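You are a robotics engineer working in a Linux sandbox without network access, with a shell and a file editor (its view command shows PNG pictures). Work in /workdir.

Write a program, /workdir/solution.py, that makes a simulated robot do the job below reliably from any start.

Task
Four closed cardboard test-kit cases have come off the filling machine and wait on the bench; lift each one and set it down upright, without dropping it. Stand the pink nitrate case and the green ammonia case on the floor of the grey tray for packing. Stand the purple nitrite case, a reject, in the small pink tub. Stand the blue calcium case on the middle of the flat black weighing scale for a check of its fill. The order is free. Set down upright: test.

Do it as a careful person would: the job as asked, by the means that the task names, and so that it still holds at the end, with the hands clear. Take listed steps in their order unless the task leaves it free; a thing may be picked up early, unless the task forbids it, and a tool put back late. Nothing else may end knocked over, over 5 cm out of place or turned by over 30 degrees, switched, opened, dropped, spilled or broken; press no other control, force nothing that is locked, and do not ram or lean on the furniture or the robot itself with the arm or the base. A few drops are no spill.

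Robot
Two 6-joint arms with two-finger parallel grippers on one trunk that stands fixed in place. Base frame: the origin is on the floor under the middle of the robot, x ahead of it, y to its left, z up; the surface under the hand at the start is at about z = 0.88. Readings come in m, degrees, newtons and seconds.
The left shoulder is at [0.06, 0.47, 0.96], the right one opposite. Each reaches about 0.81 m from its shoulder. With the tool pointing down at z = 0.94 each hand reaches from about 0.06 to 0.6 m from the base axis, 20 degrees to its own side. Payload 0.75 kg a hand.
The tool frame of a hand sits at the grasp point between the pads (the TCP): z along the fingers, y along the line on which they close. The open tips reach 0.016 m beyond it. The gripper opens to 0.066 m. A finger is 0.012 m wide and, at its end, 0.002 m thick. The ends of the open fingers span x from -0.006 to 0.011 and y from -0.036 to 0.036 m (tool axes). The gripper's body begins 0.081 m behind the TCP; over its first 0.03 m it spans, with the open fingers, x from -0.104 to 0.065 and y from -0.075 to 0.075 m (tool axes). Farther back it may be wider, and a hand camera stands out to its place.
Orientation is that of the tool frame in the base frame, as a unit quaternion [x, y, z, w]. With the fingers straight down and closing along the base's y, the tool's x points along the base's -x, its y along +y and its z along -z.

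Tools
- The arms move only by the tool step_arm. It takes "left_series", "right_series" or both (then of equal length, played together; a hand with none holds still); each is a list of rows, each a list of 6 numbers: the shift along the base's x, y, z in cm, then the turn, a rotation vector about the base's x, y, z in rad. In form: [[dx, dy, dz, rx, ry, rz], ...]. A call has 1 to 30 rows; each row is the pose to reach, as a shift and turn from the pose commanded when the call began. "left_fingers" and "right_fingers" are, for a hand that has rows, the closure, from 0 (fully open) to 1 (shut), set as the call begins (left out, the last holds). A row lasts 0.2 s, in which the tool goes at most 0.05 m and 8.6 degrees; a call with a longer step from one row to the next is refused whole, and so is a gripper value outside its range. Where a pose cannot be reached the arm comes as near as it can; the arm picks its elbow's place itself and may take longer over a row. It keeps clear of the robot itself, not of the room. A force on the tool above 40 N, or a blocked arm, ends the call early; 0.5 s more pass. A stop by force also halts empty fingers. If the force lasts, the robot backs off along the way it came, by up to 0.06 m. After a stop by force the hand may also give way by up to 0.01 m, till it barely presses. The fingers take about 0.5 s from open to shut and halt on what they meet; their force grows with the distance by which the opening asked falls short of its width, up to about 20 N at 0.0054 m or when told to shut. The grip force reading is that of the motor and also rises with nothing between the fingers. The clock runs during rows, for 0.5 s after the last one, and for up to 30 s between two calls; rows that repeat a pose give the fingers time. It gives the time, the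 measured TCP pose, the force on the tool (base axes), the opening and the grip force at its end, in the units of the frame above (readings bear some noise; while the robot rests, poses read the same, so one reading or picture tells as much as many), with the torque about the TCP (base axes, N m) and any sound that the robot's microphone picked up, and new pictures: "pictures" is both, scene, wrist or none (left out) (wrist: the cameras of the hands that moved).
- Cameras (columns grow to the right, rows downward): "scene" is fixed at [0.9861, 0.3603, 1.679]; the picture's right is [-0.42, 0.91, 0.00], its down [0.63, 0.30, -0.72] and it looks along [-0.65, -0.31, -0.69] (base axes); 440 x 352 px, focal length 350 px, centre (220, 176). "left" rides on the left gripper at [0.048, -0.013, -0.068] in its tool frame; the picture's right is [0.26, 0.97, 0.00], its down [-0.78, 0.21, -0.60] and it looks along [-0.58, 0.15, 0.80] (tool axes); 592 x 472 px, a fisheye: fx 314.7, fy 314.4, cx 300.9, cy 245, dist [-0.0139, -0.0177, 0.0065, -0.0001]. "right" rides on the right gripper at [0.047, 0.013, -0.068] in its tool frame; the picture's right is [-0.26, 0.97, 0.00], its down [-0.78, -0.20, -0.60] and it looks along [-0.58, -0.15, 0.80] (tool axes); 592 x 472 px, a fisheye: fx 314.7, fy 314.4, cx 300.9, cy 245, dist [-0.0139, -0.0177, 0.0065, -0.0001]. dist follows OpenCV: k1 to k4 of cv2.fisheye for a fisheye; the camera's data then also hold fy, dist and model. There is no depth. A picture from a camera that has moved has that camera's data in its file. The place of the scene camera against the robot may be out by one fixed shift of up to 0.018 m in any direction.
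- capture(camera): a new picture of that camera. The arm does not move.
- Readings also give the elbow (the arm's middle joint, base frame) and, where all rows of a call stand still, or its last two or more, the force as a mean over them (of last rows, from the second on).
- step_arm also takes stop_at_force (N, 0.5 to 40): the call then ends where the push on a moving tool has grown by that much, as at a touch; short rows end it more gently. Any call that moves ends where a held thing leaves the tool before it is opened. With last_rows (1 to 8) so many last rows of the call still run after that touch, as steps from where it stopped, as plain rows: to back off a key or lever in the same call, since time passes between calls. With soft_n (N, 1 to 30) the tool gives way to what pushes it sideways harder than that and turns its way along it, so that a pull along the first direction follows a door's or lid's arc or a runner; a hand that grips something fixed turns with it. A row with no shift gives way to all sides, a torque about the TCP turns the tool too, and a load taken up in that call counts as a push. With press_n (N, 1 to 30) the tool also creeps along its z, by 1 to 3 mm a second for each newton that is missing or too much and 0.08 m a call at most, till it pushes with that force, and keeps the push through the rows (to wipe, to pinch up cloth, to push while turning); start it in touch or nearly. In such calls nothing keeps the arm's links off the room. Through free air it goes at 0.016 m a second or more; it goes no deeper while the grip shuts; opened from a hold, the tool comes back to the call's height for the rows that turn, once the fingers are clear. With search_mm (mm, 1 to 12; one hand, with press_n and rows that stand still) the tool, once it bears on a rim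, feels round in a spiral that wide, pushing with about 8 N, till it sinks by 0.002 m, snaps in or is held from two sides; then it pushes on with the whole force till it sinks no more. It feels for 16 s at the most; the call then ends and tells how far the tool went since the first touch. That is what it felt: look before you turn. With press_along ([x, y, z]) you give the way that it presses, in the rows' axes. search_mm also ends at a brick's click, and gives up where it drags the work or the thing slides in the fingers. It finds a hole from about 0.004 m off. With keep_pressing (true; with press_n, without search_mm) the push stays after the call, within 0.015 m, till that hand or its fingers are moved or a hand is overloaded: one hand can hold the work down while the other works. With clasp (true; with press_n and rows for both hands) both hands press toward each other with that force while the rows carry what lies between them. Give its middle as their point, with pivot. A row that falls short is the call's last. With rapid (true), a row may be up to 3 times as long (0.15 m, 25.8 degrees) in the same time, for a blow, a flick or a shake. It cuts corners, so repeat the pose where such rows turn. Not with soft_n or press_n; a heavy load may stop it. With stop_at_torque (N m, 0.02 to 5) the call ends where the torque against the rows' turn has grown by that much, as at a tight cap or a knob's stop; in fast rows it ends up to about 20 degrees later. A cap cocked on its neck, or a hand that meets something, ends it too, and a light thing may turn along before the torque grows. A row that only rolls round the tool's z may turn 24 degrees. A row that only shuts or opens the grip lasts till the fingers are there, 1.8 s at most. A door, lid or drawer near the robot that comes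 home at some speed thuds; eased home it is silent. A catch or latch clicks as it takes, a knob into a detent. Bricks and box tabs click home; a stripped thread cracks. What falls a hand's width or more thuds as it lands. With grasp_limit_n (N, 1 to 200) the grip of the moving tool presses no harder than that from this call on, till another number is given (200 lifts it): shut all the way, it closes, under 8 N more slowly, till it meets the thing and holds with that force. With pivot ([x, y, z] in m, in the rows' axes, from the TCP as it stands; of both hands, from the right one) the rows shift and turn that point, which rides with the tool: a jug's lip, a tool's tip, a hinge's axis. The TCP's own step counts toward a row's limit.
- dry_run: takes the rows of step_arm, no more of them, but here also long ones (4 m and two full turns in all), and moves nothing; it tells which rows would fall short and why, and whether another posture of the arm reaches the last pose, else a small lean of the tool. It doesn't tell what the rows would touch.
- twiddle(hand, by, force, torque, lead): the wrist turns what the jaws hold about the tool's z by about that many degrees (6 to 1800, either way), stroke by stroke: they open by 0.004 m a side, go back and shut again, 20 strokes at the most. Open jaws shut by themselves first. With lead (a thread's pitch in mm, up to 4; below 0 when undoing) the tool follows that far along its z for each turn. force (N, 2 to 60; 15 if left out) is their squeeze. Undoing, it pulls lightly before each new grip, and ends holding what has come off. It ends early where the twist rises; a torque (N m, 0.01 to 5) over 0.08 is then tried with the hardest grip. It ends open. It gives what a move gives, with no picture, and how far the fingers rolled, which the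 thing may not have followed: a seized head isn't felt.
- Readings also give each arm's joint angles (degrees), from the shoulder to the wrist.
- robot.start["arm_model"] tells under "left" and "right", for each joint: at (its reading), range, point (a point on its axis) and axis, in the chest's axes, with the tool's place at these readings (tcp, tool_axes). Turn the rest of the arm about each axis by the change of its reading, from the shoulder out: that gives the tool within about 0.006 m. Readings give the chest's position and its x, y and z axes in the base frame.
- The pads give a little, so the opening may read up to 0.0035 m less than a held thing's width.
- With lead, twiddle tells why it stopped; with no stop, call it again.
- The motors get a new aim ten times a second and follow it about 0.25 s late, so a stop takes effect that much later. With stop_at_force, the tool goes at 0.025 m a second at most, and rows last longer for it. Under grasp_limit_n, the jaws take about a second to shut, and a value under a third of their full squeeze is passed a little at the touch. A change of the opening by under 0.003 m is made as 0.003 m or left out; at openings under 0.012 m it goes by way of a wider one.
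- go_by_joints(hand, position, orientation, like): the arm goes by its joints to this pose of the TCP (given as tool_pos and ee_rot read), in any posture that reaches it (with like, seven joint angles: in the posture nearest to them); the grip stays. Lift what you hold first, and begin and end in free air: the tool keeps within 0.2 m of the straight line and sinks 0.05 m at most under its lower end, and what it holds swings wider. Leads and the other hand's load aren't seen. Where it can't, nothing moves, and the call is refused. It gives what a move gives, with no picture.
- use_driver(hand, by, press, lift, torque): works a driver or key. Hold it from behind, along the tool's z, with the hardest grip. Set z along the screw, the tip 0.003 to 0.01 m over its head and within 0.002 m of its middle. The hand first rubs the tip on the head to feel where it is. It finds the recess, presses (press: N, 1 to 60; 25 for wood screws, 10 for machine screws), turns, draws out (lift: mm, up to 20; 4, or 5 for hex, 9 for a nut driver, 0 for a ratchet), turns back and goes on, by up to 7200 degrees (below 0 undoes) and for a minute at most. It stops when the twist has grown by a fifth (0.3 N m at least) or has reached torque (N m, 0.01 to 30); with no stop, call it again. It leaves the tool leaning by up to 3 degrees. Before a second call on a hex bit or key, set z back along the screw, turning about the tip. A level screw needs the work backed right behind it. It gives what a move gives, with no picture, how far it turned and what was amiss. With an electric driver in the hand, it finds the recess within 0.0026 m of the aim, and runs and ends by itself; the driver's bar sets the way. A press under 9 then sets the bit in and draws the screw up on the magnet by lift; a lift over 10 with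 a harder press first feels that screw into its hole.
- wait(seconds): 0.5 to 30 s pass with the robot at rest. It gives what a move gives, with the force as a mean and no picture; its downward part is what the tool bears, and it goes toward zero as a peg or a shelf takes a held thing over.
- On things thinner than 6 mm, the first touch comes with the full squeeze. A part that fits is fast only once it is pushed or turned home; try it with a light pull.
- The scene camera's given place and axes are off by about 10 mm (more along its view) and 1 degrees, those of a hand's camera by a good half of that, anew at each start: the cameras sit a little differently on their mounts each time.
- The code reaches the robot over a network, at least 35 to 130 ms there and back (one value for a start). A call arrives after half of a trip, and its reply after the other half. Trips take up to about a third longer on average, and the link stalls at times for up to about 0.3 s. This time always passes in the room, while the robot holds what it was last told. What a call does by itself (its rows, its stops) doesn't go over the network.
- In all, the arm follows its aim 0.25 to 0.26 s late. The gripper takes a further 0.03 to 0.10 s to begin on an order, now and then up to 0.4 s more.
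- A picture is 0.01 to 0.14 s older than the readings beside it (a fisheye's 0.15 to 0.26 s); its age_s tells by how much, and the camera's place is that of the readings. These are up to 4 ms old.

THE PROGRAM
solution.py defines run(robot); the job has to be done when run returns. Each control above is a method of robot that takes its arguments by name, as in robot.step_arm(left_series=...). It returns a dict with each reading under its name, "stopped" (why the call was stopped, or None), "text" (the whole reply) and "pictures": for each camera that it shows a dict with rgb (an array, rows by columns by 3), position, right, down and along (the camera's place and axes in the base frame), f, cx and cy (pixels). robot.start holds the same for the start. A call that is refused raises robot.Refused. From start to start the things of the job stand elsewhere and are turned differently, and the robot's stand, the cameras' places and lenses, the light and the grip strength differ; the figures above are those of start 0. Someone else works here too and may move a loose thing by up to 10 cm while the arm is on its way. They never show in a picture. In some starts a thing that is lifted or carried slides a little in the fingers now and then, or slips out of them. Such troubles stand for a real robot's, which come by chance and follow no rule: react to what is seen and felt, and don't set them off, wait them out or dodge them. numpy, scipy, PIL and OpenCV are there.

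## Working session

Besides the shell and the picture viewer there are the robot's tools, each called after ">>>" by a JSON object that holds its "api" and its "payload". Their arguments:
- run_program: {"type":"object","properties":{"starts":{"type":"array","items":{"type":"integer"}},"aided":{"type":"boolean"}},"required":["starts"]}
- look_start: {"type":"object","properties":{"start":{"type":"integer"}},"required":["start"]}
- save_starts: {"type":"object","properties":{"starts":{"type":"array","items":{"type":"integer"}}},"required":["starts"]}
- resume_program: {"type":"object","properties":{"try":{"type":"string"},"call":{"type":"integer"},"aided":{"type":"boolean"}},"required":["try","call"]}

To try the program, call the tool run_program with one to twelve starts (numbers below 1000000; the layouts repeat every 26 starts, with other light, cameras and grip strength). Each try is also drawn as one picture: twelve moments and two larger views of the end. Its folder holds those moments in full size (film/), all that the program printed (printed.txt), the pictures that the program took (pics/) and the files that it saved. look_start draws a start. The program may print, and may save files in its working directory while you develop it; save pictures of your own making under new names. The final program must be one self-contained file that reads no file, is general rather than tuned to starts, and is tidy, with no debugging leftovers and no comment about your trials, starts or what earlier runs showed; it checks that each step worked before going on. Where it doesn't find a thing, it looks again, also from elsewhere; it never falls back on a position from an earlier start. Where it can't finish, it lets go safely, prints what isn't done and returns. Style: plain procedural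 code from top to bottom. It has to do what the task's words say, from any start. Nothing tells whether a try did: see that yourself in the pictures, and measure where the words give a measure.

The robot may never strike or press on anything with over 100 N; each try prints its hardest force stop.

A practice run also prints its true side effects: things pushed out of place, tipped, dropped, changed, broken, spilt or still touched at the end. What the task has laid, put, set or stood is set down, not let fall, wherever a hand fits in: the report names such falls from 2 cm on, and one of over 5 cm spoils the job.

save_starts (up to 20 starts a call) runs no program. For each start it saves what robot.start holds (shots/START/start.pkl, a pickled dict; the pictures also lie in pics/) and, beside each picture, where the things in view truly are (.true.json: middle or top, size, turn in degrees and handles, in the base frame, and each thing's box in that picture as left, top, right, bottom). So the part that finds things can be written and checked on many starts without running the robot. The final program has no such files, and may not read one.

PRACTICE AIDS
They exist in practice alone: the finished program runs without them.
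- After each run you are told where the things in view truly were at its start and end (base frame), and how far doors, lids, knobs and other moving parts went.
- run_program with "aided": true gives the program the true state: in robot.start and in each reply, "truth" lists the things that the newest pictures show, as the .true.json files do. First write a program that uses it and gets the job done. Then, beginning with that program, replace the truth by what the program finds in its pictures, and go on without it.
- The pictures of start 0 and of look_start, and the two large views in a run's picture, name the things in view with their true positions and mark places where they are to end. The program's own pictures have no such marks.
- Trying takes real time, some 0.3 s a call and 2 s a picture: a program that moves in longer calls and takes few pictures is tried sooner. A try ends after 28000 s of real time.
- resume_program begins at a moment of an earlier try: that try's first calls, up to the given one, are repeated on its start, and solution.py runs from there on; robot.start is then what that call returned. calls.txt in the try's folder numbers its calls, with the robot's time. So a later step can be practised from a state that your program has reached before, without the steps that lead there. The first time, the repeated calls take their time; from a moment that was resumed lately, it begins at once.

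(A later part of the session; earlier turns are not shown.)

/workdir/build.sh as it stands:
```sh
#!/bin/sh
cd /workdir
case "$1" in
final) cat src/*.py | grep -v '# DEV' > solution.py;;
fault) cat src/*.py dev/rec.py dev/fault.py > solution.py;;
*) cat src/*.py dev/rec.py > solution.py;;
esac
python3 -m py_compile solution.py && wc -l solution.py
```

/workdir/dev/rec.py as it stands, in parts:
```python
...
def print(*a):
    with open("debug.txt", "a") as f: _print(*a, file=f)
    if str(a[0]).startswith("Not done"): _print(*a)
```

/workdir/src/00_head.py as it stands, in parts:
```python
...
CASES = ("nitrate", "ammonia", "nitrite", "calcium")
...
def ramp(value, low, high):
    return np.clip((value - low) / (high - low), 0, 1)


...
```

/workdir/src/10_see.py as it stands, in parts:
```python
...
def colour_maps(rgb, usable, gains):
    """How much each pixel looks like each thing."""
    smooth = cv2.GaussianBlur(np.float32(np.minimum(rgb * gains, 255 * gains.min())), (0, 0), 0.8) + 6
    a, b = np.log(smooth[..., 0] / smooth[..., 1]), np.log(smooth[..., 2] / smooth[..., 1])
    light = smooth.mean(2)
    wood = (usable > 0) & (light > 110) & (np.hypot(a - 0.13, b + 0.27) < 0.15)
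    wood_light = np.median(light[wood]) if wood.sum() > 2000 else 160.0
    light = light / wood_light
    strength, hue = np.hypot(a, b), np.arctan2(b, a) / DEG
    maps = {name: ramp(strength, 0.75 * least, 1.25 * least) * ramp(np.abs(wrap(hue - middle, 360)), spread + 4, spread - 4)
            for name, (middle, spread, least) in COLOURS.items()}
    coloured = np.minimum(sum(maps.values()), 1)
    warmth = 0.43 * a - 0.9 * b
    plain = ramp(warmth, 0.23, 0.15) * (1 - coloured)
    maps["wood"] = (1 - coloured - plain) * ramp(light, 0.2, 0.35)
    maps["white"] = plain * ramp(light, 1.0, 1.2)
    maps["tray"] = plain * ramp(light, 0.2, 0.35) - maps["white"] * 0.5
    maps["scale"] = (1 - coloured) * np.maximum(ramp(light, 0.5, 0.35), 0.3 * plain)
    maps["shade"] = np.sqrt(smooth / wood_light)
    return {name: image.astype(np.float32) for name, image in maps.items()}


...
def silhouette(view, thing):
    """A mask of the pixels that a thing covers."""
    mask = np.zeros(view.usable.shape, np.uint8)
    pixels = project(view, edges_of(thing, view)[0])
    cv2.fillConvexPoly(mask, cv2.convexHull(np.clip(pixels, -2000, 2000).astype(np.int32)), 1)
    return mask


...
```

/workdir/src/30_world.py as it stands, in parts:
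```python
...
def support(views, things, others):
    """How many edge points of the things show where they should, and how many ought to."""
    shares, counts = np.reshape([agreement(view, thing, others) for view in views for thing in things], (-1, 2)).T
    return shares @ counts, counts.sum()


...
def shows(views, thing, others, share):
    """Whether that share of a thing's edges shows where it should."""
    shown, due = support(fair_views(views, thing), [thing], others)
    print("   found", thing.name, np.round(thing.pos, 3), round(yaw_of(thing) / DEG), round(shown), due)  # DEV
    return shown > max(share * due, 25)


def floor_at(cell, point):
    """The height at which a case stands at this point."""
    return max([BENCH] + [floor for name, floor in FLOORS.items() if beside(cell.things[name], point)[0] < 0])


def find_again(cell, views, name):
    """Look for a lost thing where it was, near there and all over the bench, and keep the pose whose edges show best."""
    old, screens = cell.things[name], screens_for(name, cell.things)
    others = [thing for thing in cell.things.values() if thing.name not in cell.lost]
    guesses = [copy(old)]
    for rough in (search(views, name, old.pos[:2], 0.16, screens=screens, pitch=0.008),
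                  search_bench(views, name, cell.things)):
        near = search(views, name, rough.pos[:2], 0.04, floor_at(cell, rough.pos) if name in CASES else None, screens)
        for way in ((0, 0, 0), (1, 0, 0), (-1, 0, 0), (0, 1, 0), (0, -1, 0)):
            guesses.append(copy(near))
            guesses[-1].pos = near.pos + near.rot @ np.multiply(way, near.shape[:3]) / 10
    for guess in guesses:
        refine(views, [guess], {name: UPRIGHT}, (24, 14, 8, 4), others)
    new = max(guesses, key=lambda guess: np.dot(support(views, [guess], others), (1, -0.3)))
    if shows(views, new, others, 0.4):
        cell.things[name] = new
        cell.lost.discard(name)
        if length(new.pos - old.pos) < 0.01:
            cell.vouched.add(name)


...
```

```bash
cd /workdir && python3 - <<'E'
p='src/10_see.py'; s=open(p).read()
old='''    plain = ramp(warmth, 0.23, 0.15) * (1 - coloured)
'''
new='''    overexposed_wood = (rgb[..., 0] > 250) & (rgb[..., 2] < np.minimum(0.92 * rgb[..., 1] / gains[2], 235))
    plain = ramp(warmth, 0.23, 0.15) * (1 - coloured) * ~overexposed_wood
'''
assert old in s
open(p,'w').write(s.replace(old,new))
p='src/30_world.py'; s=open(p).read()
old='''def floor_at(cell, point):'''
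new='''def mistaken(views, thing):
    """Whether another case's colour fills the outline of what was taken for this case."""
    masks = [silhouette(view, thing) * view.usable for view in views]
    cover = {name: sum((view.maps[name] * mask).sum() for view, mask in zip(views, masks)) for name in CASES}
    print("   cover", thing.name, {name: round(float(value)) for name, value in cover.items()}) if thing.name in CASES and 0 else 0  # DEV
    return thing.name in CASES and cover[thing.name] < 0.5 * max(cover.values())


def floor_at(cell, point):'''
assert old in s
s=s.replace(old,new)
old='''    new = max(guesses, key=lambda guess: np.dot(support(views, [guess], others), (1, -0.3)))
    if shows(views, new, others, 0.4):
'''
new='''    guesses = [guess for guess in guesses if not mistaken(views, guess)]
    new = max(guesses, key=lambda guess: np.dot(support(views, [guess], others), (1, -0.3)), default=None)
    if new and shows(views, new, others, 0.4):
'''
assert old in s
s=s.replace(old,new)
s=s.replace('''    print("   cover", thing.name, {name: round(float(value)) for name, value in cover.items()}) if thing.name in CASES and 0 else 0  # DEV\n''','')
open(p,'w').write(s)
E
./build.sh; python3 dev/v1.py runs/016_start214; time python3 dev/s2.py
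```

```text
1416 solution.py
left [0.889 1.    1.069] [-1.174  3.339 -9.597] [-0.184  0.158  0.185]
right [0.925 1.    1.05 ] [ 2.309  4.185 -7.302] [-1.14   0.137 -0.081]
[0.943 1.    1.029]
t125 [0. 3. 4. 2. 1. 2. 5.] [ 0.  0.  0. -1. -0.  0. -0.] [0.73 0.82 0.82 0.75 0.85 0.83 0.73] [2. 2.] set()
t128 [1. 4. 1. 1. 3. 6. 1.] [ 0.  1.  1. -0.  1.  0.  0.] [0.71 0.79 0.78 0.83 0.78 0.75 0.92] [ 1. -4.] set()
t130 [1. 2. 5. 2. 0. 3. 3.] [-0.  0. -1. -1. -0. -0. -0.] [0.74 0.75 0.81 0.77 0.79 0.85 0.76] [-2. -0.] set()
t131 [0. 2. 5. 1. 1. 3. 2.] [-0.  0. -0. -0. -1. -1. -1.] [0.76 0.8  0.77 0.77 0.83 0.77 0.85] [ 1. -1.] set()
t138 [2. 1. 3. 4. 0. 2. 5.] [-0.  0.  0.  0.  0. -0.  1.] [0.73 0.83 0.78 0.79 0.79 0.83 0.74] [4. 4.] set()
t139 [1. 4. 1. 1. 3. 5. 1.] [ 0. -0.  0.  1.  1.  1.  0.] [0.69 0.78 0.82 0.87 0.83 0.84 0.83] [ 3. -2.] set()
t140 [0. 1. 5. 2. 0. 2. 1.] [-0. -0. -1. -1.  0.  1. -1.] [0.7  0.83 0.77 0.8  0.85 0.73 0.81] [-0.  3.] set()
t142 [0. 3. 3. 1. 1. 3. 5.] [-0.  0. -0. -0. -0.  0.  2.] [0.68 0.78 0.81 0.83 0.89 0.86 0.72] [-3. -4.] set()
t143 [1. 2. 6. 1. 1. 2. 0.] [-0.  0. -1. -1.  0.  0.  1.] [0.71 0.82 0.66 0.78 0.9  0.81 0.82] [-0. -2.] set()
t147 [3. 2. 5. 5. 1. 4. 4.] [ 1. -0.  0.  1.  0.  1.  1.] [0.69 0.79 0.73 0.86 0.8  0.76 0.88] [ 2. -1.] set()
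t151 [1. 2. 4. 2. 1. 1. 5.] [ 0.  1.  0. -0.  0.  1.  0.] [0.68 0.8  0.82 0.74 0.83 0.84 0.75] [2. 2.] set()
t164 [3. 1. 6. 4. 1. 3. 4.] [-0.  0. -0.  0. -0. -0.  0.] [0.71 0.78 0.78 0.88 0.76 0.8  0.82] [4. 2.] set()
t173 [0. 5. 5. 2. 4. 7. 1.] [ 0.  0.  2.  1. -0.  1.  0.] [0.68 0.75 0.88 0.87 0.81 0.8  0.85] [ 2. -5.] set()
t199 [4. 3. 7. 6. 1. 3. 5.] [ 0. -1.  1.  1.  0.  1.  1.] [0.67 0.77 0.67 0.79 0.78 0.74 0.82] [ 3. -0.] set()
t214 [0. 1. 5. 3. 1. 2. 3.] [ 0.  1. -0. -1.  0.  1. -2.] [0.71 0.76 0.72 0.76 0.81 0.75 0.73] [-1.  2.] set()
t217 [1. 2. 6. 1. 1. 2. 2.] [ 0. -1. -0.  0.  1.  0.  0.] [0.72 0.8  0.74 0.88 0.83 0.82 0.83] [ 3. -1.] set()
t116 [0. 3. 6. 1. 0. 4. 5.] [-0.  0. -0.  1.  0.  0.  1.] [0.75 0.77 0.72 0.78 0.82 0.78 0.69] [-4. -4.] set()
t117 [0. 2. 7. 1. 1. 2. 1.] [-0.  1. -1. -1.  0.  1.  0.] [0.75 0.78 0.68 0.79 0.89 0.8  0.83] [-1. -2.] set()
t121 [1. 5. 7. 2. 3. 6. 1.] [ 0. -1.  2.  1. -0.  1.  1.] [0.67 0.75 0.77 0.84 0.78 0.74 0.84] [ 2. -4.] set()
mean err [0.8 2.  3.4 1.7 0.8 2.9 2.5] yaw [0.2 0.4 0.4 0.5 0.3 0.5 0.6] sup [0.72 0.79 0.78 0.82 0.83 0.8  0.81] min [0.63 0.7  0.66 0.74 0.76 0.73 0.69] t 11.6
real	5m28.855s
user	9m16.843s
sys	0m2.509s
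```

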